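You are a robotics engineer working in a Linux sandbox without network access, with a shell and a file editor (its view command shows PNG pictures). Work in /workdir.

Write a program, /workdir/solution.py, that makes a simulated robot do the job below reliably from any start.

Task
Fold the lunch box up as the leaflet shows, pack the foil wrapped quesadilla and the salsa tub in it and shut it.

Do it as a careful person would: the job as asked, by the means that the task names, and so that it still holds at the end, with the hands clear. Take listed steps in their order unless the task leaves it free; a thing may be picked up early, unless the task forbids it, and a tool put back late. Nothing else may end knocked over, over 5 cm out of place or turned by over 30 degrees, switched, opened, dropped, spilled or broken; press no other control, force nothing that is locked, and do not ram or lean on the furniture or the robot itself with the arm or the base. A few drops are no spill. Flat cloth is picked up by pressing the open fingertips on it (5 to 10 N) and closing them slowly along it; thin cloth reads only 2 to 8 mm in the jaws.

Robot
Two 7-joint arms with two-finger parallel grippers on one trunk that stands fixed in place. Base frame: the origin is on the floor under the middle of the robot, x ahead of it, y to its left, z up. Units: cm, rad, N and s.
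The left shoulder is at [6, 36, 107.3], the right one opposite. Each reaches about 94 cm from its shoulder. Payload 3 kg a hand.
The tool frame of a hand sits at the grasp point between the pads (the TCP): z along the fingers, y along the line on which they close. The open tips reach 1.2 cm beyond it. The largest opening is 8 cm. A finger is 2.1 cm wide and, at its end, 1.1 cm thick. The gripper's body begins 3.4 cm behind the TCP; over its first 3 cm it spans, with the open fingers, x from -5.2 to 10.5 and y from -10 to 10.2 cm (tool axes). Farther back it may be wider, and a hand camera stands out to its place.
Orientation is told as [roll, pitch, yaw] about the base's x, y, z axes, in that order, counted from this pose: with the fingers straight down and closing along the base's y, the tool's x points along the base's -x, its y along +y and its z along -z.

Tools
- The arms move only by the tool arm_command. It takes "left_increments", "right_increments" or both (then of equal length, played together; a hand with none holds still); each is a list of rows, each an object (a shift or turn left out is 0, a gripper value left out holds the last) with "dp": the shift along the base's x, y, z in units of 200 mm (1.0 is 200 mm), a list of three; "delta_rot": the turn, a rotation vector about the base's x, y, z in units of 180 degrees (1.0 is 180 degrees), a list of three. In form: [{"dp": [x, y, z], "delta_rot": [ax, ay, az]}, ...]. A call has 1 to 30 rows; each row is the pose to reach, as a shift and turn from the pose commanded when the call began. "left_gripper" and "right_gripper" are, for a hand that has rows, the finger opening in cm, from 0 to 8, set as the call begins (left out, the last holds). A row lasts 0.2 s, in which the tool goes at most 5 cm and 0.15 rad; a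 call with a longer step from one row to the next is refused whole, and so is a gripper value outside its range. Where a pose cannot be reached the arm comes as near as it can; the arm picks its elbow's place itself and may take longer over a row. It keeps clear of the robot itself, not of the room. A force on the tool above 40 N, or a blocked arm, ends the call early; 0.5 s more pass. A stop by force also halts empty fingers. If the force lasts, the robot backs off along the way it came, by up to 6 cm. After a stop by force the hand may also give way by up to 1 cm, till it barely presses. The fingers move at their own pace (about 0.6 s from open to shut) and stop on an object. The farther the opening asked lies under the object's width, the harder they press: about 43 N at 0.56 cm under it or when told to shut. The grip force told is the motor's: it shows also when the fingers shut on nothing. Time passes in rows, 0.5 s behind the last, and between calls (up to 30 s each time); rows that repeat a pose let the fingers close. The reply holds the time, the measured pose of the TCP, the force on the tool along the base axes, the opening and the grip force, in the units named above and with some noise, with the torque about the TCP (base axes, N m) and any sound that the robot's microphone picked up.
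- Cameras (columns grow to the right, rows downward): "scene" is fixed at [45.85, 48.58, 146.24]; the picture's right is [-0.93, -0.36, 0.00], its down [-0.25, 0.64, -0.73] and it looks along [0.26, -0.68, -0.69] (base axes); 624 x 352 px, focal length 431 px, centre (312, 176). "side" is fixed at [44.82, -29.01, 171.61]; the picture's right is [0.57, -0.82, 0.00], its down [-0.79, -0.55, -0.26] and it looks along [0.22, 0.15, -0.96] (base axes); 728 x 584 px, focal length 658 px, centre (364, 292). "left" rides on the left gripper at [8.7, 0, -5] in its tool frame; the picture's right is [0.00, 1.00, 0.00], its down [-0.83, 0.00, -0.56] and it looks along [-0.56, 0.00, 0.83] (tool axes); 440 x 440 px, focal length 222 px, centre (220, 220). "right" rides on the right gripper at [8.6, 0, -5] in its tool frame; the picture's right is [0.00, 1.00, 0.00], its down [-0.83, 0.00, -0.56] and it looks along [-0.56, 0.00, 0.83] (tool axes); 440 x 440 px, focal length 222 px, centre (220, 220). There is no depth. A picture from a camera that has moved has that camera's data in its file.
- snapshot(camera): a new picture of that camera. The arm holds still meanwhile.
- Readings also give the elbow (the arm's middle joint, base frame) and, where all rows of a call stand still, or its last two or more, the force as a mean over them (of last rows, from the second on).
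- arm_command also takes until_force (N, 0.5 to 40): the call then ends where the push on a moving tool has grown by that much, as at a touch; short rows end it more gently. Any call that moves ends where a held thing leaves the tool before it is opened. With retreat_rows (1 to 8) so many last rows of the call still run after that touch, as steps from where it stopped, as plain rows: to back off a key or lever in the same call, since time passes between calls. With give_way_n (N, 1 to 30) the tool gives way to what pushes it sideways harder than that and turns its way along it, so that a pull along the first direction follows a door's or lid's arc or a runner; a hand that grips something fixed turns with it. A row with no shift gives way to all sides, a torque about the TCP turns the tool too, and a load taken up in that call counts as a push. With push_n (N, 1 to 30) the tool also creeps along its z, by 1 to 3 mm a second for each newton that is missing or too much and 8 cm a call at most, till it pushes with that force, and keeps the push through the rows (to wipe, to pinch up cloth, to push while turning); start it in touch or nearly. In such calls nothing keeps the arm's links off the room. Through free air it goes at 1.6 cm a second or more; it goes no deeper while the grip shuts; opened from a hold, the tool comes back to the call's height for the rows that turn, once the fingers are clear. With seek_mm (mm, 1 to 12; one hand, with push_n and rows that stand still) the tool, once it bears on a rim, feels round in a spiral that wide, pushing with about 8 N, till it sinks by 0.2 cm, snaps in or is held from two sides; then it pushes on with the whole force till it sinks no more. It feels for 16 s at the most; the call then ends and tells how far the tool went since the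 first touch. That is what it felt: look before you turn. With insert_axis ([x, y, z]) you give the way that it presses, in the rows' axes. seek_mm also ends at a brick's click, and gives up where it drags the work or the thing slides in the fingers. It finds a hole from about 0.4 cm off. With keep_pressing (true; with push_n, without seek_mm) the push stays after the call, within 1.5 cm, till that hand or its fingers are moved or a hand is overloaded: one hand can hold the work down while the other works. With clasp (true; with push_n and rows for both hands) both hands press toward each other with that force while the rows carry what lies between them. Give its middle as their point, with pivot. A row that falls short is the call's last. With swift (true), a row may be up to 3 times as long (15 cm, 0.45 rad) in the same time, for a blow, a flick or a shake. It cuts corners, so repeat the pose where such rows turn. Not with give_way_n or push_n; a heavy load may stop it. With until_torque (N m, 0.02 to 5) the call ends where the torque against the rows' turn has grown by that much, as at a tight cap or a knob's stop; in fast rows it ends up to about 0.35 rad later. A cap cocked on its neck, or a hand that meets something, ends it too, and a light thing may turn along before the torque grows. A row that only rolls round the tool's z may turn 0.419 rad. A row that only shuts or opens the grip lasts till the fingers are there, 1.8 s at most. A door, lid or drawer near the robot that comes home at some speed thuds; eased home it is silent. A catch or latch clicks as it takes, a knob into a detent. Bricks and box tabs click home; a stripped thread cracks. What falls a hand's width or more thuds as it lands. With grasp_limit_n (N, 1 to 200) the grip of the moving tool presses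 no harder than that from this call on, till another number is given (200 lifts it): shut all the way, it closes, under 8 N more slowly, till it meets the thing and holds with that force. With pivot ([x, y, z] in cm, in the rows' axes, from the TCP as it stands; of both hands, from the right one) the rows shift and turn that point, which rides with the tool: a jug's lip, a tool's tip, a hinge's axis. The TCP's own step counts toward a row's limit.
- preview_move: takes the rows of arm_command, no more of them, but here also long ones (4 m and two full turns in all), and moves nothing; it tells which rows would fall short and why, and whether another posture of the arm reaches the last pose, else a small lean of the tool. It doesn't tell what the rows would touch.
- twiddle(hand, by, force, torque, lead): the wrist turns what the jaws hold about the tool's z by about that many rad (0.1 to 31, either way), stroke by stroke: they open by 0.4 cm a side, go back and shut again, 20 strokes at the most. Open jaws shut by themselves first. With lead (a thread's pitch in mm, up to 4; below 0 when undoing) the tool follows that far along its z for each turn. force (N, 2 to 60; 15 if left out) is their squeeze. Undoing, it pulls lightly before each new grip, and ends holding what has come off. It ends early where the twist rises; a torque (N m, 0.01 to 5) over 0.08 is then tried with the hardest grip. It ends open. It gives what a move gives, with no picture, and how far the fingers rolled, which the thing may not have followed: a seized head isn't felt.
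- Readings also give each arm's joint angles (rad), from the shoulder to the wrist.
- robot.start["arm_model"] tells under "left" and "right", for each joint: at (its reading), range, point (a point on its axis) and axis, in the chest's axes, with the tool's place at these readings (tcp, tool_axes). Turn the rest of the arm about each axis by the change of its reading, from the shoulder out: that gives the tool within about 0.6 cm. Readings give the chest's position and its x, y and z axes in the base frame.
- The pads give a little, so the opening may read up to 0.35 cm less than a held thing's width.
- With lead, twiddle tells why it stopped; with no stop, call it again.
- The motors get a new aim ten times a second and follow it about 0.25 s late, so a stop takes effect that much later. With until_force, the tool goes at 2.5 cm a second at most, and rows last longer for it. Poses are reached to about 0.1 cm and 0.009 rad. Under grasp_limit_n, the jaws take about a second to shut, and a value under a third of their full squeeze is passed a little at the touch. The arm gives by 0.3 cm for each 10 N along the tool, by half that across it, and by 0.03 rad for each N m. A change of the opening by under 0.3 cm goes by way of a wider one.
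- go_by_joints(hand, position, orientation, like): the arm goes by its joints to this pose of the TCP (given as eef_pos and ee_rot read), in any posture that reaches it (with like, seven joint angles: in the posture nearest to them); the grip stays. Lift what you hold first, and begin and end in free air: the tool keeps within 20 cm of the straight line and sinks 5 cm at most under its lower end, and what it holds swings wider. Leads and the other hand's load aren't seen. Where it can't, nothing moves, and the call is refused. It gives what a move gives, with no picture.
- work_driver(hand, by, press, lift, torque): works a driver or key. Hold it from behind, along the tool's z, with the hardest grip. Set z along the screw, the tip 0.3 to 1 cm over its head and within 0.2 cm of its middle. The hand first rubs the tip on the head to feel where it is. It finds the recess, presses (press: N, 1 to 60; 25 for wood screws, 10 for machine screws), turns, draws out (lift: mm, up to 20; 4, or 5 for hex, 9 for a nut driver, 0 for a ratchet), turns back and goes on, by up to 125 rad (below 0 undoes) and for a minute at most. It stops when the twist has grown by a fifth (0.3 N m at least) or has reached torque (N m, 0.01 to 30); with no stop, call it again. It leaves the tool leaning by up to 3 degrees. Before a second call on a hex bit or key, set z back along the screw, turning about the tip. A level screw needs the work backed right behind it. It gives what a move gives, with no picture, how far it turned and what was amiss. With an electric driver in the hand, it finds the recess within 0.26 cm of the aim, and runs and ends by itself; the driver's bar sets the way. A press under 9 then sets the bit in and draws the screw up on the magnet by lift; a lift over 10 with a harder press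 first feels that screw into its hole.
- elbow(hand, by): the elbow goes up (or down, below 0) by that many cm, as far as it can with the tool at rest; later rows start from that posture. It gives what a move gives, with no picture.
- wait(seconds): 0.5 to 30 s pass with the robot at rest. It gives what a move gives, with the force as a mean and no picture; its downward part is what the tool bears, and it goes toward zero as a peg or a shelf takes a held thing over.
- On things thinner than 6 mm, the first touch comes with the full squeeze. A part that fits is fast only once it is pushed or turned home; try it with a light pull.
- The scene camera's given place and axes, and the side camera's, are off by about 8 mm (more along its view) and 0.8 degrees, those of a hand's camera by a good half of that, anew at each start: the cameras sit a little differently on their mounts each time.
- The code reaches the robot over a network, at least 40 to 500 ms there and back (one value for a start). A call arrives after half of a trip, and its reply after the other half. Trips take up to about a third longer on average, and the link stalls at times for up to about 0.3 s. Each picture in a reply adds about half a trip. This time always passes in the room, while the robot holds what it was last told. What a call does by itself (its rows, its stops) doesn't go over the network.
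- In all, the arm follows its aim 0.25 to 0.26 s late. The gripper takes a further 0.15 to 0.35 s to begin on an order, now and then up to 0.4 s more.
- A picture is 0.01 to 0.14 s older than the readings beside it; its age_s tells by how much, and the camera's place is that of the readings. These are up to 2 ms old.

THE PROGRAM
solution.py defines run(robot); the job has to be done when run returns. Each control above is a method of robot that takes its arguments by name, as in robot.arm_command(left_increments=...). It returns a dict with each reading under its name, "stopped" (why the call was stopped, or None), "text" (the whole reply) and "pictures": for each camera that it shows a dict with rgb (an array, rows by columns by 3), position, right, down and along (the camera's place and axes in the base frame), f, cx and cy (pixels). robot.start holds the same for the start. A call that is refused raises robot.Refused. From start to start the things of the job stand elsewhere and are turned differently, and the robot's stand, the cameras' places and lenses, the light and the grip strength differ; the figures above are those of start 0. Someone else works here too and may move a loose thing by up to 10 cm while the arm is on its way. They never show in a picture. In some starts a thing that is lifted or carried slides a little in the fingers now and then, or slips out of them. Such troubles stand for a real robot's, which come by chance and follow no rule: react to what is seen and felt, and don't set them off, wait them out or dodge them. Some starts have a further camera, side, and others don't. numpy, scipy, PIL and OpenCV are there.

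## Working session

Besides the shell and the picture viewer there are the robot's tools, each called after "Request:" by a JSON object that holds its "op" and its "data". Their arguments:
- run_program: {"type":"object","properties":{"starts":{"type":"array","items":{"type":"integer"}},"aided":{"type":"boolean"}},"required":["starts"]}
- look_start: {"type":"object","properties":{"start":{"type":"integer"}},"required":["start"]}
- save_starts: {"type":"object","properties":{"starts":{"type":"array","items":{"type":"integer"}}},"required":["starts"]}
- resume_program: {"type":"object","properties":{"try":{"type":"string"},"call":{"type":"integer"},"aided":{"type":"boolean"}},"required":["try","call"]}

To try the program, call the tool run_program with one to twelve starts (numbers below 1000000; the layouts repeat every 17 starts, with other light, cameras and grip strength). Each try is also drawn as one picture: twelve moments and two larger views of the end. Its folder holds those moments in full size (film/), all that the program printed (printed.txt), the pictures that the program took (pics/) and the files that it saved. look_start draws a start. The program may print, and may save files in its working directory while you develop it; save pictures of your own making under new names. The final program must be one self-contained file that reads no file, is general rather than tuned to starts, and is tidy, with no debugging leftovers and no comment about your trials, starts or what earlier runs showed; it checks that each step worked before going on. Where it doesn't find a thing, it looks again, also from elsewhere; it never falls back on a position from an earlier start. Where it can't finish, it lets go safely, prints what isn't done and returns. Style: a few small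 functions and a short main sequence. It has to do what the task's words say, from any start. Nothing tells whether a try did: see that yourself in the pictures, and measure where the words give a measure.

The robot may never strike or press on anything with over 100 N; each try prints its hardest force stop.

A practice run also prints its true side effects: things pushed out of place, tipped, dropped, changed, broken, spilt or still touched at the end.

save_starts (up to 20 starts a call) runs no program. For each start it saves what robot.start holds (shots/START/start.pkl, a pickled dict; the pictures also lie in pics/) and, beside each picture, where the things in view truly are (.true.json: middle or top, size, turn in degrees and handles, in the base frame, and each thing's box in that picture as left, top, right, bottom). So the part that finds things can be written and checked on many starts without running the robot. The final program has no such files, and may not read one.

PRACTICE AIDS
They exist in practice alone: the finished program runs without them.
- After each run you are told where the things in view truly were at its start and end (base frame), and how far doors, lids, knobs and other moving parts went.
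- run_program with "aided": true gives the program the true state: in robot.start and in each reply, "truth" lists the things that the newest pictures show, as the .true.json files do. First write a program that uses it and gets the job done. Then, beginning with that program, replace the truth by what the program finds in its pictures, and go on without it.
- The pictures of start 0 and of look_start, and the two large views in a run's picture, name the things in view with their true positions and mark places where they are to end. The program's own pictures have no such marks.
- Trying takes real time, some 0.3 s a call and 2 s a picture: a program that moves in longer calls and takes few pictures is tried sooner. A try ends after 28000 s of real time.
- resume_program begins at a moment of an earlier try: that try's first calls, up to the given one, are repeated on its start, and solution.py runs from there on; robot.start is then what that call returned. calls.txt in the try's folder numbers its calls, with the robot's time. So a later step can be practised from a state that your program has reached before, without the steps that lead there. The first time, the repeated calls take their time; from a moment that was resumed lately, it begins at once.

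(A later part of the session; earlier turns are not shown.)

```bash
cd /workdir; cat src/a_core.py src/c_job.py
```

```text
"""Folds the flat lunch box up, packs the quesadilla and the salsa tub in it and shuts it.

Lengths are in cm, angles in degrees. Places on the box are given as (u, v, w): from the middle of its floor
toward the working arm's own side, toward the lid, and up. So one routine serves either arm.
"""
import re
from contextlib import suppress
from itertools import product

import cv2
import numpy as np
from scipy.optimize import least_squares
from scipy.spatial.transform import Rotation

X, Y, Z = np.eye(3)
DOWN = np.diag([-1., 1., -1.])


class Failed(Exception):
    """A step did not do what it should."""


def check(ok, problem):
    if not ok:
        raise Failed(problem)


# ---------------------------------------------------------------- geometry

def sind(a):
    return np.sin(np.radians(a))


def cosd(a):
    return np.cos(np.radians(a))


def wrap(a):
    return (a + 180) % 360 - 180


def rot(axis, a):
    return Rotation.from_rotvec(np.radians(a) * axis).as_matrix()


def turn_between(start, end):
    return Rotation.from_matrix(end @ start.T).as_rotvec()


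def hand(camera, lean=0., roll=0.):
    """Fingers down with the camera at this azimuth; lean tilts the wrist away from the camera, roll across it."""
    return rot(Z, camera + 180) @ rot(Y, lean) @ rot(X, roll) @ DOWN


def keyed(a, table):
    """The table's other columns, interpolated at a in its first."""
    first, *others = np.transpose(table)
    return [np.interp(a, first, column) for column in others]


class Frame:
    """A place and a turn on the table; with side -1 it is mirrored, for the left arm."""

    def __init__(self, origin, yaw, side=1):
        self.origin, self.yaw, self.side = np.array(origin, float), yaw, side
        self.axes = rot(Z, yaw) @ np.diag([side, 1, 1])

    def of(self, arm):
        return Frame(self.origin, self.yaw, arm.side)

    def point(self, local):
        return self.origin + np.asarray(local, float) @ self.axes.T

    def local(self, point):
        return (point - self.origin) @ self.axes

    def pose(self, local, turn, tool_point=(0, 0, 1.2)):
        """The tool pose that puts a point of the tool, by default the middle of its tips, at this place."""
        turn = self.axes @ turn
        return self.point(local) - turn @ tool_point, turn @ np.diag([1, self.side, 1])

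    def offset(self, pose, by):
        return pose[0] + self.axes @ by, pose[1]


# ---------------------------------------------------------------- arms

def rows_through(start, paths, step, turn):
    """Cuts the arms' paths into rows of poses that are at most step and turn apart."""
    rows = [start]
    for goals in zip(*paths):
        legs = [(p, R, q - p, turn_between(R, S)) for (p, R), (q, S) in zip(rows[-1], goals)]
        count = max(max(1, np.linalg.norm(d) / step, np.linalg.norm(r) / turn) for _, _, d, r in legs)
        for f in np.linspace(0, 1, int(np.ceil(count)) + 1)[1:]:
            rows.append([(p + f * d, Rotation.from_rotvec(f * r).as_matrix() @ R) for p, R, d, r in legs])
    return rows[1:]


class Rig:
    """The robot, its last reply and the clicks that it has heard."""

    def __init__(self, robot):
        self.robot, self.reply, self.clicks = robot, robot.start, 0
        self.left, self.right = self.arms = Arm(self, 'left', -1), Arm(self, 'right', 1)
        self.left.other, self.right.other = self.right, self.left

    def call(self, control, **arguments):
        try:
            self.reply = {**self.reply, 'stopped': None, 'text': '', **getattr(self.robot, control)(**arguments)}
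        except self.robot.Refused as refusal:
            raise Failed(f'the robot refused: {refusal}')
        self.clicks += ' '.join(re.findall('heard.*', self.reply['text'])).count('click')
        if self.reply['stopped']:
            for arm in self.arms:
                arm.aim = arm.pose
        return self.reply['stopped']

    def play(self, paths, step=4.5, turn=.14, **options):
        """Moves arms together along lists of poses. A thing leaving the fingers only interrupts the move."""
        rows = rows_through([arm.aim for arm in paths], paths.values(), step, turn)
        while rows:
            part = rows[:30]
            for arm, poses in zip(paths, zip(*part)):
                p, R = arm.aim
                options[arm.name + '_increments'] = [
                    dict(dp=((q - p) / 20).tolist(), delta_rot=(turn_between(R, S) / np.pi).tolist()) for q, S in poses]
                arm.aim = poses[-1]
            stopped = self.call('arm_command', **options)
            check(not stopped or 'left the tool' in stopped, stopped)
            rows = rows[int(re.search(r'\d+', stopped)[0]) - 1 if stopped else 30:]
            if stopped:
                rows = rows_through([arm.aim for arm in paths], zip(*rows), step, turn)
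        for arm in paths:
            miss = np.linalg.norm(arm.pose[0] - arm.aim[0])
            short = miss > 2 and 'push_n' not in options
            if short or 'push_n' in options or (miss > .4 and np.linalg.norm(arm.force) < 3):
                arm.find_aim()
            check(not short, f'the {arm.name} arm fell short')


class Arm:
    def __init__(self, rig, name, side):
        self.rig, self.name, self.side = rig, name, side
        self.aim = self.pose

    def reading(self, name):
        return np.array(self.rig.reply[f'{self.name}_{name}'], float)

    @property
    def pose(self):
        return self.reading('eef_pos'), Rotation.from_euler('xyz', self.reading('ee_rot')).as_matrix() @ DOWN

    @property
    def force(self):
        return self.reading('contact_force')

    @property
    def gap(self):
        return float(self.reading('finger_gap'))

    def find_aim(self):
        """The motors aim at the measured pose, less what the arm gives under its load."""
        p, R = self.pose
        self.aim = p - R @ (self.force @ R * [.015, .015, .03]), R

    def move(self, *path, grip=None, **options):
        if grip is not None:
            options[self.name + '_gripper'] = min(grip, 8)
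        self.rig.play({self: path}, **options)

    def stay(self, rows=2, **options):
        self.move(*[self.aim] * rows, **options)

    def shift(self, by, **options):
        self.move((self.aim[0] + by, self.aim[1]), **options)

    def reach(self, *path, **options):
        """Moves, then takes out the error that is left."""
        self.move(*path, **options)
        if np.linalg.norm(self.pose[0] - path[-1][0]) > .07:
            self.aim = self.pose
            self.move(path[-1])

    def feel(self, *path):
        """Goes slowly along a path. Tells whether it got to the end without meeting anything."""
        with suppress(Failed):
            self.move(*path, step=.35, until_force=5)
            return True

    def chain(self, angles):
        """The tool's place and axes, and the places of the joints, at these joint angles."""
        start = self.rig.robot.start
        model, place, turn, joints = start['arm_model'][self.name], np.array(start['chest position']), np.eye(3), []
        for axis, point, a in zip(np.array(model['axis']), model['point'], angles - model['at']):
            joints.append(place + turn @ point)
            turn = turn @ rot(axis, np.degrees(a))
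            place = joints[-1] - turn @ point
        return place + turn @ model['tcp'], turn @ np.transpose(model['tool_axes']), joints

    def posture(self, pose, elbow_out, twist):
        """Joint angles for a pose, with the elbow that far outside the upright plane through shoulder and tool.

        The forearm's twist is near the given one, or with None for the elbow just that.
        """
        (p, R), k = pose, -self.side
        low, high = np.transpose(self.rig.robot.start['arm_model'][self.name]['range'])
        shoulder = self.chain(low)[2][1]
        bearing = np.arctan2(p[1] - shoulder[1], p[0] - shoulder[0])
        roll = (k * (np.arctan2(R[1, 0], R[0, 0]) - bearing) + np.pi - 2.35) % (2 * np.pi) - 3.93
        usual = np.array([-k * bearing, .3, 0, 2.2, twist, .6, roll - twist])
        outward = k * np.array([-np.sin(bearing), np.cos(bearing), 0])

        def misfit(angles):
            place, axes, joints = self.chain(angles)
            swivel = angles[4] - usual[4] if elbow_out is None else .2 * ((joints[3] - shoulder) @ outward - elbow_out)
            return np.r_[place - p, 20 * turn_between(R, axes), swivel, .05 * (angles - usual)]
        first = np.clip(usual, low + .1, high - .1)
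        return least_squares(misfit, first, bounds=(low + .05, high - .05), xtol=1e-4, ftol=1e-4).x

    def fly(self, pose, via=0 * Z, grip=None, elbow_out=0., twist=0., rise=True):
        """Goes by the joints to a place off the pose, in a posture fit for the work there, and straight on to it."""
        over = pose[0] + via
        if rise and self.aim[0][2] < over[2] - .5:
            self.shift((over[2] - self.aim[0][2]) * Z)
        if grip is not None and abs(self.gap - grip) > .3:
            self.stay(grip=grip)
        stopped = self.rig.call('go_by_joints', hand=self.name, position=over.tolist(),
                                orientation=Rotation.from_matrix(pose[1] @ DOWN).as_euler('xyz').tolist(),
                                like=self.posture(pose, elbow_out, twist).tolist())
        self.aim = self.pose
        check(not stopped, stopped)
        if via.any():
            self.move(pose)

    def press(self, newtons):
        """From 5 mm above the card, presses on it with this force and none sideways."""
        self.shift(-(.5 + newtons / 50) * Z, step=.2)
        for _ in range(3):
            error = self.force - newtons * Z
            if np.abs(error).max() < 2.2:
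                break
            self.move(*[(self.aim[0] + np.clip(error / [50, 50, 32], -.4, .4), self.aim[1])] * 3)

    def bear_down(self, newtons):
        """Presses straight down and keeps that up till the hand is moved again."""
        self.stay(8, push_n=newtons, insert_axis=[0, 0, -1], keep_pressing=True)

    def let_go(self, back=6., gap=2.5):
        self.stay(grip=gap, grasp_limit_n=200)
        self.shift(-back * self.aim[1][:, 2])


# ---------------------------------------------------------------- keeping track of things

class Job(Rig):
    """The robot with what it knows of the table, the box and the food, and what each hand holds."""

    def __init__(self, robot):
        super().__init__(robot)
        self.sight, self.box = Sight(), Thing('lunch box', lunch_box())
        self.quesadilla, self.tub = self.food = Thing('quesadilla', QUESADILLA), Thing('salsa tub', TUB)
        self.pictures, self.packed = [], []
        self.holder = self.grip = self.carried = self.edge = self.right_end = None

    def call(self, control, **arguments):
        stopped = super().call(control, **arguments)
        if self.holder and (self.holder.gap < .12 or f'{self.holder.name} hand): the held thing left' in (stopped or '')):
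            self.holder = self.grip = None
            raise Failed('the box slipped out')
        return stopped

    def at(self, x, y):
        """The frame of a box that stands there, square to the robot."""
        return Frame((x, y, self.sight.table), -90)

    def frame(self, arm):
        return self.box.frame.of(arm)

    def snap(self, *arms, gap=0.):
        pictures = []
        for arm in arms:
            self.call('snapshot', camera=arm.name)
            pictures.append(Picture(self.reply['pictures'][arm.name], arm.name, gap))
        return pictures

    def survey(self):
        """Pictures the table all round from above."""
        def pose(arm, camera):
            return self.at(50, -10).of(arm).pose((19, 0, 28), hand(camera))
        for arm in self.arms:
            arm.fly(pose(arm, 270), grip=8)
        self.pictures = []
        for camera in (200, 270, 450, 360):
            self.play({arm: [pose(arm, 360), pose(arm, camera)] if camera == 450 else [pose(arm, camera)]
                       for arm in self.arms})
            self.pictures += self.snap(*self.arms)

    def find_box(self, pictures, creases=(), spread=40, **options):
        box = self.box
        yaws = np.arange(-spread, spread, 4) + (box.frame.yaw if box.frame else 0)
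        box.frame = self.sight.search(box, pictures, yaws)[1]
        check(self.sight.fit(box, pictures, creases, **options) > .5, 'the box is not in sight')

    def find_food(self, food, pictures):
        """Searches all of the table that the right arm serves, except where the box is."""
        blocked = [c[0] for c in self.box.corners(self.box.frame, self.box.folds) if c[..., 2].min() < self.sight.table + 1]
        blocked.append(np.array([(0, 10), (120, 10), (120, 60), (0, 60)]))
        yaws, before = range(0, 360, 10) if food is self.quesadilla else [0], food.frame
        for _ in range(3):
            score, food.frame = self.sight.search(food, pictures, yaws, blocked)
            if score > .55 and self.sight.fit(food, pictures, reaches=(8, 5, 4)) > .55:
                return
            blocked.append(food.corners(food.frame, food.folds)[0][0])
        food.frame = before
        raise Failed(f'the {food.name} is not in sight')

    def park(self, arm):
        arm.fly(self.at(52, -10).of(arm).pose((23, 0, 23), hand(0)))

    def view(self, arm, u=15., rise=True):
        x, y, _ = self.box.frame.origin
        arm.fly(self.at(np.clip(x + 2, 44, 56), y).of(arm).pose((u, 0, 23), hand(0)), elbow_out=1 - arm.side, rise=rise)

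    def look(self, arm, expected=None, fly=True):
        """Measures where the box is, and the creases for which an angle is expected."""
        if fly:
            self.view(arm)
        self.box.folds.update(expected or {})
        check(self.sight.fit(self.box, self.snap(arm), list(expected or ())) > .5, 'the box is not as expected')
        return self.frame(arm)
```

```bash
cd /workdir; cat src/d_steps.py
```

```text
# ---------------------------------------------------------------- fingers on the card

def face(crease, flat, up, a, r):
    """The point r from the crease on the outside of a panel that is folded by a, and the outside's normal."""
    normal = sind(a) * flat - cosd(a) * up
    return crease + r * (cosd(a) * flat + sind(a) * up) + .15 * normal, normal


def bearing(frame, contact, turn, gap=0., toward=None, overlap=0.):
    """The pose in which a fingertip bears on a panel: the one that lies toward a direction, or else both, shut."""
    point, normal = contact
    sides = (-1, 1) if toward is None else (np.sign(turn[:, 1] @ toward),)
    finger = np.array([(x, k * (gap / 2 + back * (1.1 + .41 * d)), 1.2 - d)
                       for k in sides for x in (-1, 1) for back in (0, 1) for d in (0, 1.6)])
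    tip = np.array([0, np.mean(sides) * (gap / 2 + (1.1 + .41 * overlap if overlap else .55)), 1.2 - overlap])
    return frame.pose(point + normal * ((tip - finger) @ turn.T @ normal).max(), turn, tip)


def standing(frame, u, v, w, turn):
    """The pose with the fingertips over (u, v) and their lowest corner at w."""
    return frame.pose((u, v, w + .9 * abs(turn[2, 0])), turn)


def on_front(frame, u, lean, fold, depth=2.2, tipped=0.):
    """The pose that grips the front wall at this fold, with the floor tipped up about its back crease."""
    foot, a = np.array([u, 5.27 - 10.54 * cosd(tipped), .15 + 10.54 * sind(tipped)]), fold + tipped
    return frame.pose(foot + (4.93 - depth) * np.array([0, -cosd(a), sind(a)]), rot(X, 90 - a) @ hand(0, lean))


def grip_card(arm):
    arm.stay(grip=0)
    check(.12 < arm.gap < .6, 'the card is not in the fingers')


def stand_on(arm, frame, u, v, turn, newtons):
    arm.reach(standing(frame, u, v, .8, turn))
    arm.press(newtons)


def lift_off(arm, height=0.):
    arm.shift(1.6 * Z, step=.5)
    if height:
        arm.shift(height * Z)


# ---------------------------------------------------------------- making room

def feel_table(job):
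    arm = job.right
    x, y, _ = min(job.box.frame.point(PRESS_POINTS.reshape(-1, 3)), key=lambda point: np.hypot(point[0] - 48, point[1] + 20))
    arm.fly(job.at(x, y).pose((0, 0, 2), hand(0)), 10 * Z, 0)
    arm.stay(15, push_n=6)
    check(arm.force[2] > 2, 'the table was not felt')
    job.sight.table = arm.pose[0][2] - 1.5
    lift_off(arm)
    job.look(arm)


def get_bearings(job):
    """Finds the blank, then learns from it the table's height and how the cameras sit."""
    job.survey()
    job.sight.learn_wood(job.pictures)
    job.find_box(job.pictures, spread=180, calibrate=True)
    feel_table(job)
    job.find_box(job.pictures, spread=8, calibrate=True)
    job.edge, job.right_end = job.sight.table_sides(job.pictures)
    for food in job.food:
        job.find_food(food, job.pictures)


def grasp_turn(job, food):
    """The turn of the hand that closes across the food and keeps clear of the wall beside the table, or None."""
    outline = np.array([(10.5, 0), *product((-2.2, 2.2), (-10.2, 10.2)), *[(6.5 * cosd(a), 6.5 * sind(a)) for a in range(0, 360, 30)]])

    def cost(camera):
        skew = abs(wrap(2 * (camera - food.frame.yaw))) / 2 if food is job.quesadilla else 0
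        clear = food.frame.origin[1] + (outline @ hand(camera)[1, :2]).min() > job.right_end - .7
        return skew / 15 + abs(camera - 180) / 200 if clear and skew < 20 else np.inf
    camera = min(range(96, 277), key=cost)
    return hand(camera) if cost(camera) < np.inf else None


def slide(arm, start, by, turn):
    """Shut fingertips come down on a thing's top and pull it along."""
    for height in (9, 2.6):
        arm.fly((start + height * Z, turn), grip=0)
    arm.stay(12, push_n=3)
    arm.shift(by, step=.3, push_n=3)
    lift_off(arm)
    arm.fly((start + by + 9 * Z, turn), rise=False)


def pick(job, food):
    """Takes the food by its upper part, so that the hand need not go deep into the box."""
    arm, off_middle = job.right, .7 if food is job.quesadilla else 0

    def pose(height, turn):
        return food.frame.point((0, 0, height)) + off_middle * turn[:, 0], turn

    def still_there():
        return job.sight.fills_outline(food, *job.snap(arm, gap=arm.gap))
    for _ in range(8):
        before, turn = food.frame.origin, grasp_turn(job, food)
        cramped = max(job.right_end + 12 - before[1], 0) * Y
        place, turn = pose(11, hand(100) if turn is None else turn)
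        arm.fly((place + cramped, turn), 3 * Z, 7.4)
        job.find_food(food, job.snap(arm))
        turn = grasp_turn(job, food)
        if np.linalg.norm(food.frame.origin - before) > 2.5:
            continue
        if turn is None:
            slide(arm, food.frame.point((0, 0, food.height)) - .8 * Y, 4 * Y, hand(96, -6))
            job.find_food(food, job.snap(arm))
            continue
        arm.reach(pose(11, turn), pose(4, turn), step=3)
        if arm.feel(pose(food.height + .25, turn)) and still_there():
            arm.stay(3, grip=0, grasp_limit_n=15)
            if 3.5 < arm.gap < 5.2:
                job.carried = food
                return arm.shift(3 * Z, step=2)
            arm.stay(grip=7.4)
    raise Failed(f'the {food.name} is not in the fingers')


def carry_food(job, *path):
    for pose in path:
        job.right.move(pose, step=3)
        check(job.right.gap > 3, f'the {job.carried.name} slipped out')


def put(job, *path):
    """Lowers the food until it stands, and lets go."""
    arm = job.right
    arm.feel(*path)
    check(arm.gap > 3 and arm.pose[0][2] < path[-1][0][2] + 1.3, f'the {job.carried.name} was not set down')
    arm.stay(grip=arm.gap + .6, grasp_limit_n=200)
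    job.carried = None
    arm.shift(4 * Z, step=1.5)


def lay_down(job):
    """Puts the carried food on a free place by the table's right end."""
    sight, food = job.sight, job.carried
    free = np.uint8(sight.map(job.pictures, 0, like_wood) > .4)
    for thing in job.food:
        outline = sight.cells(thing.corners(thing.frame, thing.folds)[0][0])
        cv2.fillConvexPoly(free, outline, int(thing is food), shift=4)
        cv2.polylines(free, [outline], True, int(thing is food), 7, shift=4)
    y = max(job.right_end + 12, -43)
    room = cv2.distanceTransform(free, cv2.DIST_L2, 3)[:, np.searchsorted(sight.ys, y)] * sight.CELL
    x = sight.xs[(10 * np.minimum(room, 6) - abs(sight.xs - 50)).argmax()]
    food.frame = Frame((x, y, sight.table), 0)
    low, turn = food.frame.point((0, 0, food.height + .2)), hand(180)
    carry_food(job, (np.r_[x, y, job.right.aim[0][2]], turn), (low + 2 * Z, turn))
    put(job, (low, turn))
    job.right.shift(6 * Z)


def set_aside(job, food):
    """Moves food that lies within the sweep of the flaps out of it."""
    if food.corners(food.frame, food.folds)[0][..., 1].max() > -36.5:
        pick(job, food)
        lay_down(job)
        job.find_food(food, job.snap(job.right))


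PRESS_POINTS = np.array([[(-12.5, 3, 0), (12.5, 3, 0)], [(0, -7.5, 0), (0, 17.5, 0)],
                         [(-12, -3, 0), (5, 16, 0)], [(12, -3, 0), (-5, 16, 0)]])


def drag(job, goal):
    """Two fingertips pull the blank along. It slips under them, so they go a quarter farther than it should."""
    start, middle = job.box.frame, np.array([0, 4, 0])
    turn = np.clip(1.25 * wrap(goal.yaw - start.yaw), -50, 50)
    shift = 1.25 * (goal.point(middle) - start.point(middle))

    def frame_at(f):
        yaw = start.yaw + f * turn
        return Frame(start.point(middle) + f * shift - rot(Z, yaw) @ middle, yaw)

    def azimuth(pair):
        return np.degrees(np.arctan2(*(pair[0] - pair[1])[1::-1]))

    def awkward(pair):
        nearest = min(frame_at(f).point(pair)[:, 0].min() for f in (0, 1))
        return abs(wrap(start.yaw + azimuth(pair) + turn / 2 - 82)) + 20 * max(0, job.edge + 3 - nearest)
    pair = min([*PRESS_POINTS, *PRESS_POINTS[:, ::-1]], key=awkward)

    def pose(arm, f, w):
        frame, point = frame_at(f), pair[job.arms.index(arm)]
        lean = np.clip(56 - frame.point(point)[0], 0, 18)
        upright = frame.axes @ hand(azimuth(pair) + 90 + 90 * arm.side)
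        return Frame(frame.point(point), 0).pose((0, 0, w + sind(lean)), rot(Y, lean) @ upright)
    for arm in job.arms:
        arm.fly(pose(arm, 0, 8), grip=0, elbow_out=3 - 4 * arm.side)
    job.play({arm: [pose(arm, 0, .7)] for arm in job.arms}, step=2)
    job.play({arm: [arm.aim] * 5 for arm in job.arms}, push_n=5)
    job.box.frame = frame_at(.5)
    with suppress(Failed):
        job.play({arm: [pose(arm, f, arm.aim[0][2] - pose(arm, 0, 0)[0][2]) for f in np.linspace(0, 1, 8)[1:]]
                  for arm in job.arms}, step=.7, push_n=5)
        job.box.frame = frame_at(.8)
    job.play({arm: [(arm.aim[0] + (0, -arm.side * out, up), arm.aim[1]) for out, up in ((0, .3), (0, .6), (0, 2), (0, 8), (5, 22))]
              for arm in job.arms})


def bring_to_edge(job):
    """Turns the blank in the open, then lays it with its front wall over the table's edge."""
    for _ in range(12):
        for arm in job.arms:
            job.view(arm)
        job.find_box(job.snap(*job.arms), ('front', 'back') if job.box.folds['front'] else ())
        goal, (u, v, _) = job.at(job.edge + 7.2, -9), job.at(job.edge + 7.2, -9).local(job.box.frame.origin)
        turn = abs(wrap(goal.yaw - job.box.frame.yaw))
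        if turn < 4 and abs(u) < 1.5 and abs(v) < .8:
            return
        drag(job, goal if turn < 25 else job.at(max(job.edge + 13, 40), -11))
    raise Failed('the blank does not follow the fingers')


# ---------------------------------------------------------------- front and back walls

def lift_front(job):
    """The right hand holds the blank down while a pad of the left lifts the overhanging wall, then grips it."""
    left, right = job.arms
    frame, turn = job.frame(left), rot(X, 17) @ hand(0, -8)

    def pad(a, overlap, bite, gap=7.):
        r = 4.93 - bite
        edge = face(np.array([6.1, -5.27, .15]), -Y, Z, a, r)[0]
        return frame.pose(edge + overlap * rot(X, 17) @ -Z, turn, (0, -np.sign(turn[1, 1]) * gap / 2, 1.2))
    left.fly(pad(0, -3.5, -2.5), 6 * Z, 7, elbow_out=7)
    right.fly(standing(job.frame(right), 6, 5.8, 4, hand(0, -6)), 4 * Z, 8, elbow_out=7)
    right.reach(standing(job.frame(right), 6, 5.8, .8, hand(0, -6)))
    left.reach(*[pad(0, 1.2, bite) for bite in (-1.5, -.6, .4)], step=.5)
    right.press(26)
    job.box.frame = Frame(frame.point((0, .5, 0)), frame.yaw)
    frame = job.frame(left)
    lifting = (0, 1.2, 0), (12, 1.2, .2), (25, 1.2, .15), (40, 1.63, .1), (60, 2.2, .1)
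    left.move(*[pad(a, *keyed(a, lifting)) for a in (3, 7, 12, 18, 25, 32, 39, 46, 53, 60, 67)], step=1)
    for gap in (4.5, 2, 0):
        left.move(pad(69, 2.2, 0, max(gap, .3)), grip=gap)
    check(.12 < left.gap < .9, 'the front wall is not in the fingers')
    job.holder = left


def raise_front(job):
    """Creases the back wall by tipping the floor up, and folds the front wall far over so that it stays up."""
    left, right = job.arms
    bring_to_edge(job)
    lift_front(job)
    frame, turn = job.frame(right), hand(270, 30)

    def wall(fold, tipped=0):
        return on_front(frame.of(left), 6.1, -8, fold, tipped=tipped)
    lift_off(right)
    right.move(standing(frame, 11.4, 12, 3, hand(0)), standing(frame, 11.4, 12, 3, turn), standing(frame, 11.4, 7.8, 1.5, turn))
    stand_on(right, frame, 11.4, 7.8, turn, 14)
    left.move(*[wall(69 - a, a) for a in (*range(0, 69, 4), *range(60, 19, -5))], step=1.5)
    lift_off(right)
    right.move(standing(frame, 11.4, 10, 8, turn), standing(frame, 11.4, 20, 14, turn))
    left.move(*[wall(a, 4) for a in (65, 80, 90, 100, 108, 115, 108, 100)], step=1.5)
    nearer = np.clip(frame.origin[0] - 45.7, 0, 2) * -X
    left.move(*[(wall(a, 4)[0] + f * nearer, wall(a, 4)[1]) for a, f in ((90, .4), (80, .8), (68, 1))], step=1)
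    job.box.frame = Frame(frame.origin + nearer, frame.yaw)
    release(job)
    job.look(right, dict(front=60, back=19))
    check(job.box.folds['front'] > 45 and job.box.folds['back'] > 9, 'the walls did not take their creases')


def raise_back(job):
    """The left hand pins a side flap while the right sweeps the lid, and with it the back wall, far over."""
    left, right = job.arms
    frame, turn, start = job.frame(right), hand(270, 20), job.box.folds['back']
    crease = np.array([3.5, 5.27, .15])

    def by_edge(a, overlap, behind=0):
        return frame.pose(face(crease + behind * Y, Y, Z, a, 19.7)[0], turn, (1, 0, 1.2 - overlap))

    def by_face(a, r=None):
        return frame.pose(face(crease, Y, Z, a, r or np.interp(a, (75, 110, 140), (17.7, 16, 12)))[0], turn, (1, 0, 1.2))
    left.fly(standing(frame.of(left), 17, 0, 4, hand(0, -8)), 7 * Z, 6, elbow_out=5)
    stand_on(left, frame.of(left), 17, 0, hand(0, -8), 20)
    overlap = np.clip(19.7 * sind(start) - 1.5, 1.5, 4)
    right.fly(frame.offset(by_edge(start, 0), (8, 0, 12)), grip=0)
    right.fly(by_edge(start, -3, 1.5), 5 * Z)
    right.move(by_edge(start, overlap, 1.5))
    right.move(*[by_edge(a, np.interp(a, (start, 70), (overlap, 2))) for a in np.linspace(start, 70, 12)],
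               *[by_face(a) for a in range(75, 141, 5)], step=2.5)
    right.move(by_face(146), step=.5)
    right.move(*[by_face(a) for a in range(140, 64, -5)], by_face(65, 23), step=3)
    lift_off(left, 9)
    job.look(right, dict(front=60, back=70, lid=0))
    check(job.box.folds['back'] > 55, 'the back wall does not stay up')


# ---------------------------------------------------------------- ears and side walls

# Grips on the front wall: the place along it, the hand's lean, the wall's fold, the depth and the elbow's place.
CARRYING, LEANING, UPRIGHT = (5.2, -4, 80, 2.2, 7), (5.2, -29, 82, 2.2, None), (3.6, -2, 80, 2.2, 8)
LOCKED = (4.2, -33, 88, 1.8, -2)


def release(job):
    if job.holder:
        job.holder.let_go(7)
        job.box.folds['front'] = 88 if job.grip is LOCKED else 62
        job.holder = job.grip = None


def swing_front(job, fold):
    """Turns the holder about the front crease till the wall stands at this fold."""
    frame, (p, R) = job.box.frame, job.holder.aim
    crease, turn = frame.point((0, -5.27, .15)), frame.axes @ rot(X, job.box.folds['front'] - fold) @ frame.axes.T
    job.holder.move((crease + turn @ (p - crease), turn @ R), turn=.06)
    job.box.folds['front'] = fold


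def take_hold(job, arm, grip):
    (u, lean, fold, depth, *posture), frame = grip, job.frame(arm)
    first, via, gap = (fold, frame.axes @ (5, -5, 4), 3) if grip is LOCKED else (76, 3 * Z, 6)
    arm.fly(on_front(frame, u, lean, first, -1), via, gap, *posture)
    arm.reach(on_front(frame, u, lean, first, depth), step=2)
    if gap > 3:
        arm.stay(grip=3)
    grip_card(arm)
    arm.shift(max(arm.force[2] - 2, 0) / 33 * Z)
    job.holder, job.grip, job.box.folds['front'] = arm, grip, first
    swing_front(job, fold)


def carry_box(job, goal):
    start, (p, R) = job.box.frame, job.holder.aim
    end = goal.point(start.local(p)), goal.axes @ start.axes.T @ R
< truncated lines 337-372 >
...a, lean, roll, r, up = keyed(a, table)
    k, fold = (1 if wall == 'back' else -1), job.box.folds[wall]
    if table is BACK_EAR:
        lean += .35 * (88 - fold) * np.clip(a / 60 - 1, 0, 1)
    contact = face(np.array([8, k * (5.27 + up * cosd(fold)), .15 + up * sind(fold)]), X, rot(X, k * fold) @ Z, a, r)
    return bearing(job.frame(arm), contact, hand(camera, lean, roll), gap, contact[1] if gap else None)


def start_back_ear(job, arm):
    """A pad reaches in behind the ear, under the lid's wing, and turns it out to where shut fingers can get at it."""
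    frame = job.frame(arm)
    path = [on_ear(job, arm, 'back', a, BACK_EAR_PAD, 7) for a in (-18, *range(-10, 101, 10), *range(90, 49, -10))]
    arm.fly(frame.offset(path[0], (5, 0, 3)), 5 * Z, 7, elbow_out=4 - 6 * arm.side)
    arm.move(frame.offset(path[0], (2.5, 0, .5)), path[0], step=3)
    arm.move(*path[1:], frame.offset(path[-1], (2, 0, 5.5)), step=1.5)
    job.box.folds[arm.name + ' back ear'] = 50


def fold_ear(job, arm, wall, table, start, top, **posture):
    """Folds an ear over to top; it springs back to about half of that."""
    frame = job.frame(arm)
    path = [on_ear(job, arm, wall, a, table) for a in np.linspace(start, top, 16)]
    first = frame.offset(path[0], (0, -1.2 * (start == 0), 0))
    arm.fly(frame.offset(first, (3, 0, 6)), grip=0, **posture)
    arm.move(frame.offset(first, (1, 0, 4)), first, step=3)
    arm.move(*path, *path[-3:], step=1.2)
    back = [on_ear(job, arm, wall, a, table) for a in np.linspace(top, .42 * top, 8)]
    arm.move(*back, frame.offset(back[-1], (1, 0, 5)), step=2.5)
    job.box.folds[f'{arm.name} {wall} ear'] = .51 * top


def on_flap(a, r, v):
    return face(np.array([8.33, v, .15]), X, Z, a, r)


def crease_flap(job, arm, folds, top):
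    """The holder lifts the box so that a finger gets under the side flap's end, which is then folded up to top."""
    frame, holder, turn, usual = job.frame(arm), job.holder, hand(0, -28), job.box.folds['front']
    swing_front(job, folds[0])
    p, R = holder.aim

    def lifted(f):
        return p + 4.3 * f * Z, frame.axes @ rot(-Y, 6 * f) @ frame.axes.T @ R

    def under(point, overlap):
        return frame.pose(point, turn, (-1, 0, 1.2 - overlap))

    def by_edge(a, overlap, out=0):
        return under((8.33 + 10.75 * cosd(a) + out, -3, .15 + 10.75 * sind(a)), overlap)
    holder.move(lifted(1), step=1)
    arm.fly(under((21, -3, 6.3), -2), 3 * Z, 0, elbow_out=4 - 6 * arm.side)
    arm.move(under((21, -3, 6.3), 3.5), under((19.7, -3, 6.3), 3.5), step=2)
    fractions = np.linspace(0, 1, 8)
    job.play({arm: [under((19.5 - 2.9 * f ** 1.5, -3, 6.3 + .8 * f), 3.3) for f in fractions],
              holder: [lifted(1 - f) for f in fractions]}, step=.7)
    arm.move(*[by_edge(a, np.interp(a, (40, 70), (3.3, 2))) for a in range(45, 71, 5)], step=1.5)
    swing_front(job, folds[1])
    over = [bearing(frame, on_flap(a, 9, -3), turn) for a in np.linspace(72, top, 6)]
    arm.move(*over, *over[::-1], by_edge(60, 2), by_edge(50, 2), by_edge(42, 2, 1.5), by_edge(42, -5, 1.5), step=1.5)
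    swing_front(job, usual)
    job.look(arm, {arm.name + ' side': 45, 'back': job.box.folds['back']})
    check(job.box.folds[arm.name + ' side'] > 30, 'the side flap does not stay up')


def roll_in(job, arm):
    """One finger stands the side flap up and rolls it over the ears, then the other closes on it from outside."""
    frame = job.frame(arm)

    def inner_wall(a):
        rim = min(.75 * a, 70)
        crease = np.array([8.33 - .7 * sind(rim), -.7, 5.24 + .7 * cosd(rim)])
        contact = face(crease, Z, -X, a, np.interp(a, (90, 145), (3.5, 3.4)))
        return bearing(frame, contact, hand(270, 0, np.interp(a, (40, 100), (20, 4))), 5, -X)
    job.clicks, start = 0, min(job.box.folds[arm.name + ' side'] - 6, 46)
    up = [bearing(frame, on_flap(a, 10.75, -.7), hand(270, 0, 20), 5, -X, 1.6) for a in np.linspace(start, 90, 8)]
    arm.fly(frame.offset(up[0], 1.5 * X), 6 * Z, 5, elbow_out=1 - 3 * arm.side)
    arm.move(*up, step=1.5)
    arm.move(*[inner_wall(a) for a in range(10, 141, 10)], step=1)
    arm.move(frame.pose((8, -.7, 1.9), hand(270, 0, 2)), step=.5)
    for gap in (3.2, 1.4):
        arm.stay(grip=gap)


def click_home(job, arm):
    """Pinches the double wall and presses on its rim with the palm. Tells whether the tabs clicked into the floor."""
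    arm.reach(job.frame(arm).pose((8, -.7, 1.15), hand(270)), step=.3)
    arm.stay(3, grip=.85)
    arm.stay(14, push_n=28)
    arm.stay(3, grip=3)
    if job.clicks < 2:
        arm.shift(1.2 * Z)
        arm.stay(grip=1.4)
        return False
    arm.stay(10, push_n=28)
    arm.shift(8 * Z)
    locked = [f'{arm.name} {panel}' for panel in ('side', 'rim', 'inner', 'front ear', 'back ear')]
    job.box.folds.update(dict.fromkeys(locked, 90), front=88, back=88)
    return True


FIRST_PLACE, SECOND_PLACE, LAST_PLACE = (53, -10), (54, -17), (48, -5)


def fold_right_ears(job):
    arm = job.right
    hold_box(job, job.left, LEANING, FIRST_PLACE)
    if job.box.folds['right back ear'] < 30:
        start_back_ear(job, arm)
    fold_ear(job, arm, 'front', FRONT_EAR, 0, 165, elbow_out=-2)
    job.look(arm, dict(back=job.box.folds['back']))
    fold_ear(job, arm, 'back', BACK_EAR, 30, 165, elbow_out=-12, twist=2)
    job.view(arm, rise=False)


def crease_right_flap(job):
    hold_box(job, job.left, LEANING, FIRST_PLACE)
    crease_flap(job, job.right, (78, 72), 112)


def fold_left_ears(job):
    arm = job.left
    hold_box(job, job.right, UPRIGHT, FIRST_PLACE)
    fold_ear(job, arm, 'front', FRONT_EAR, 0, 145, elbow_out=10)


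def lock_right_side(job):
    """The left hand keeps both walls upright, by the back wall and the front ear, while the right rolls its side in.

    The rim only drops between the walls when the front wall leans out a little, so the left hand eases off for that.
    """
    left, right = job.arms
    frame = hold_box(job, right, UPRIGHT, FIRST_PLACE)

    def clamp(u, v, w):
        return frame.pose((u, v, w), hand(180, 75), (-1.05, 4, 1.2))
    swing_front(job, 90)
    left.fly(clamp(14, 11, 7.5), 4 * Z, 8, elbow_out=4)
    left.move(clamp(8.6, 11, 6.2), clamp(8.6, 6.4, 6.2), step=1.5)
    left.reach(clamp(8.1, 5.55, 5.6), step=.6)
    left.bear_down(15)
    release(job)
    job.holder, (seat, turn) = left, left.pose
    job.look(right, {'front': 92, 'back': 87, 'right side': job.box.folds['right side']})
    check(min(job.box.folds['front'], job.box.folds['back']) > 81, 'the walls are not held upright')
    roll_in(job, right)
    for ease in (.3, .4, .2, .5, .3, .1):
        left.aim = left.pose
        left.reach((np.r_[left.aim[0][:2], seat[2] + ease], turn))
        if click_home(job, right):
            left.shift(1.5 * Z, step=.5)
            left.move(frame.offset(left.aim, (7, 1, 1)), frame.offset(left.aim, (10, 1, 9)))
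            job.holder = None
            return
        left.bear_down(15)
    raise Failed('the tabs did not click home')


def crease_left_flap(job):
    arm = job.left
    hold_box(job, job.right, LOCKED, SECOND_PLACE)
    if job.box.folds['left back ear'] < 30:
        start_back_ear(job, arm)
    fold_ear(job, arm, 'back', BACK_EAR, 35, 163, elbow_out=None)
    fold_ear(job, arm, 'front', FRONT_EAR_LOCKED, 55, 168, elbow_out=10)
    crease_flap(job, arm, (88, 88), 88)


def lock_left_side(job):
    """The tabs drag on the floor here, so the hand first pinches them into place with a slight lift."""
    arm = job.left
    hold_box(job, job.right, LOCKED, SECOND_PLACE)
    roll_in(job, arm)
    release(job)
    arm.shift(.4 * Z, step=.1, grip=.85)
    arm.stay(grip=1.4)
    check(any(click_home(job, arm) for _ in range(5)), 'the tabs did not click home')


# ---------------------------------------------------------------- packing and shutting

def place_box(job):
    """Carries the open box to where both hands can get at it from the sides."""
    hold_box(job, job.left, LOCKED, LAST_PLACE)
    release(job)


def pack(job, food):
    """The quesadilla goes right up to the back wall, which leaves room for the tuck flap in front of it."""
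    arm, (u, v, w) = job.right, (2.1, .1, 1.2) if food is job.quesadilla else (-2.5, -.3, 2.1)
    job.view(job.left, 17.5)
    pick(job, food)
    turn = hand(270)
    carry_food(job, job.frame(arm).pose((20, -1, 4), turn))
    frame = job.look(job.left, fly=False).of(arm)
    carry_food(job, *[frame.pose(place, turn) for place in ((15, -.9, 7.5), (u, -.9, 7.5))])
    put(job, *[frame.pose(place, turn) for place in ((u, -.9, w + .6), (u, v, w + .5), (u, v, w))])
    job.packed.append(food)
    arm.move(frame.pose((u, -2, 9), turn), frame.pose((22, -3, 9), turn))


HINGE = np.array([0, 5.53, 5.18])


def along_lid(a):
    return np.array([0, -sind(a), cosd(a)])


def fold_wing(job, arm):
    """From the side, one finger turns the lid's wing in, and both then pinch it flat against the lid."""
    frame, turn = job.frame(arm), hand(180, 70)
    crease = HINGE + 6.5 * along_lid(-3) + 7.2 * X
    path = [bearing(frame, face(crease, X, -Y, a, 3), turn, 4, -Y) for a in (*range(0, 91, 10), *range(99, 136, 9))]
    arm.fly(frame.offset(path[0], (5, 1.2, 0)), 6 * Z, 4, elbow_out=2 - 2 * arm.side)
    arm.move(frame.offset(path[0], 1.2 * Y), *path, step=1.5)
    arm.move(*[frame.pose(crease + (-2.5, -.2, 0), turn)] * 6, step=.5, grip=0, grasp_limit_n=15)
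    check(.35 < arm.gap < 2.2, 'the wing is not in the fingers')
    job.holder, job.box.folds[arm.name + ' wing'] = arm, 103


def leave_wing(job, arm):
    arm.stay(grip=5, grasp_limit_n=200)
    arm.move(job.frame(arm).offset(arm.aim, (8, 0, 1)), step=2)


def astride(frame, lid, flap, roll):
    """One finger on the lid and the other on its tuck flap, which that sets to the given fold."""
    turn = rot(X, roll) @ hand(0, -8)
    reach = 10.17 + .15 * np.tan(np.radians(flap / 2)) - 3.5 * sind(flap - 90 + lid - roll) / sind(flap)
    return frame.pose(HINGE + X + reach * along_lid(lid) + .15 * along_lid(lid - 90), turn, (0, np.sign(turn[1, 1]) * 1.75, 1.2))


# For each angle of the lid: the tuck flap's fold and the hand's roll.
SHUTTING = (-3, 110, -30), (60, 112, 15), (68, 110, 14), (76, 100, 9), (84, 92, 3), (91.5, 90, 0)


def fold_wings(job):
    left, right = job.arms
    frame = job.look(left, dict(lid=job.box.folds['lid']))
    top = [frame.pose(HINGE + 3.5 * X + r * along_lid(-3), hand(0, -12)) for r in (15.6, 11.6)]
    left.fly(top[0], 3 * Z, 4, elbow_out=5)
    left.move(top[1], step=2)
    grip_card(left)
    fold_wing(job, right)
    left.let_go(5, 4)
    left.move(frame.offset(left.aim, 18 * X))
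    fold_wing(job, left)
    leave_wing(job, right)


def tuck_lid(job):
    """The right hand folds the tuck flap and leads it in behind the front wall; the left holds lid, then box, still."""
    left, right = job.arms
    if job.holder is not left:
        check(job.box.folds['lid'] < 20, 'the lid hangs half open')
        fold_wing(job, left)
    frame = job.look(right, dict(lid=0))
    crease, turn = HINGE + X + 10.17 * along_lid(-3), rot(X, -30) @ hand(0, -8)
    path = [bearing(frame, face(crease, along_lid(-3), along_lid(87), a, 3.3), turn, 3.5, -Y) for a in range(0, 101, 10)]
    right.fly(frame.offset(path[0], 1.5 * Y), 5 * Z, 3.5)
    right.move(*path, astride(frame, *SHUTTING[0]), step=1.5)
    leave_wing(job, left)

    def rim(u, w):
        return job.frame(left).pose((u, -1, w), hand(180, 80), (-1.05, 0, 1.2))

    def close(*angles):
        right.move(*[astride(frame, a, *keyed(a, SHUTTING)) for a in angles], step=1.2)
    left.move(rim(15, 10), rim(8.3, 7), step=2.5)
    left.reach(rim(8.15, 5.9))
    left.bear_down(12)
    close(*range(0, 51, 5))
    left.find_aim()
    left.move(*[frame.of(left).offset(left.aim, by) for by in ((0, 0, .4), (.3, 0, .8), (8, 0, 3))], step=2)
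    close(55, 60, 63, 66, 69, 72, 76, 80, 84, 88, 90)
    lift_off(right, 8)
    left.move(frame.of(left).offset(left.aim, (2, 0, 16)))
    job.holder = None


def see_lid_down(job):
    box = job.box
    job.view(job.right)
    guesses = [(box.frame, {**box.folds, 'lid': a, 'tuck': 90}) for a in (92, 60, 40, 20, 0)]
    check(job.sight.best_fit(box, job.snap(job.right), (), guesses) > .5 and box.folds['lid'] > 70, 'the lid sprang open')


def shut_lid(job):
    """Tucks the lid in, presses it down, feels its height and sees that it stays."""
    arm = job.right
    if job.box.folds['lid'] < 70:
        tuck_lid(job)
    see_lid_down(job)
    arm.fly(job.frame(arm).pose((0, -3.2, 7.5), hand(0, -8)), 4 * Z, 0)
    arm.stay(14, push_n=8)
    height = arm.pose[0][2] - 1.2 - job.sight.table
    lift_off(arm)
    check(height < 5.7, 'the lid is not right down')
    see_lid_down(job)


# ---------------------------------------------------------------- the job

def clear_hands(job):
    """Frees both hands from the box, the one that holds it last, and puts down any food."""
    if job.right.gap < 3:
        job.carried = None
    for arm in sorted(job.arms, key=lambda arm: arm is job.holder):
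        arm.find_aim()
        if arm is job.left or not job.carried:
            arm.stay(grip=arm.gap + 2.5 if arm.gap > .12 else 0, grasp_limit_n=200)
        arm.shift(Z, step=.5)
        arm.shift(-6 * arm.aim[1][:, 2], step=2)
        arm.shift(max(0, job.sight.table + (10 if job.carried else 24) - arm.aim[0][2]) * Z)
    job.holder = job.grip = None
    if job.carried:
        lay_down(job)


def recover(job):
    """Lets go and looks the table over afresh."""
    clear_hands(job)
    if job.edge:
        job.survey()
        creases = 'front', 'back', 'lid', 'left side', 'right side'
        check(job.sight.find_again(job.box, job.pictures, creases), 'the box is not in sight')
        for food in job.food:
            if food not in job.packed:
                job.find_food(food, job.pictures)


def attempt(job, step, *arguments):
    """Does a step, with three more tries if it fails. Returns None, or the last problem."""
    problem = None
    for _ in range(4):
        try:
            if problem:
                recover(job)
            return step(job, *arguments)
        except Failed as failure:
            problem = failure
    return problem


def run(robot):
    job = Job(robot)
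    steps = [(get_bearings,), *[(set_aside, food) for food in job.food], (raise_front,), (raise_back,),
             (fold_right_ears,), (crease_right_flap,), (fold_left_ears,), (lock_right_side,),
             (crease_left_flap,), (lock_left_side,), (place_box,), *[(pack, food) for food in job.food],
             (fold_wings,), (shut_lid,)]
    for number, step in enumerate(steps):
        problem = attempt(job, *step)
        if problem:
            with suppress(Failed):
                clear_hands(job)
            print(f'Stopped: {problem}. Not done:', ', '.join(s[0].__name__.replace('_', ' ') for s in steps[number:]))
            return
    print('The lunch box is folded, packed and shut.')
```

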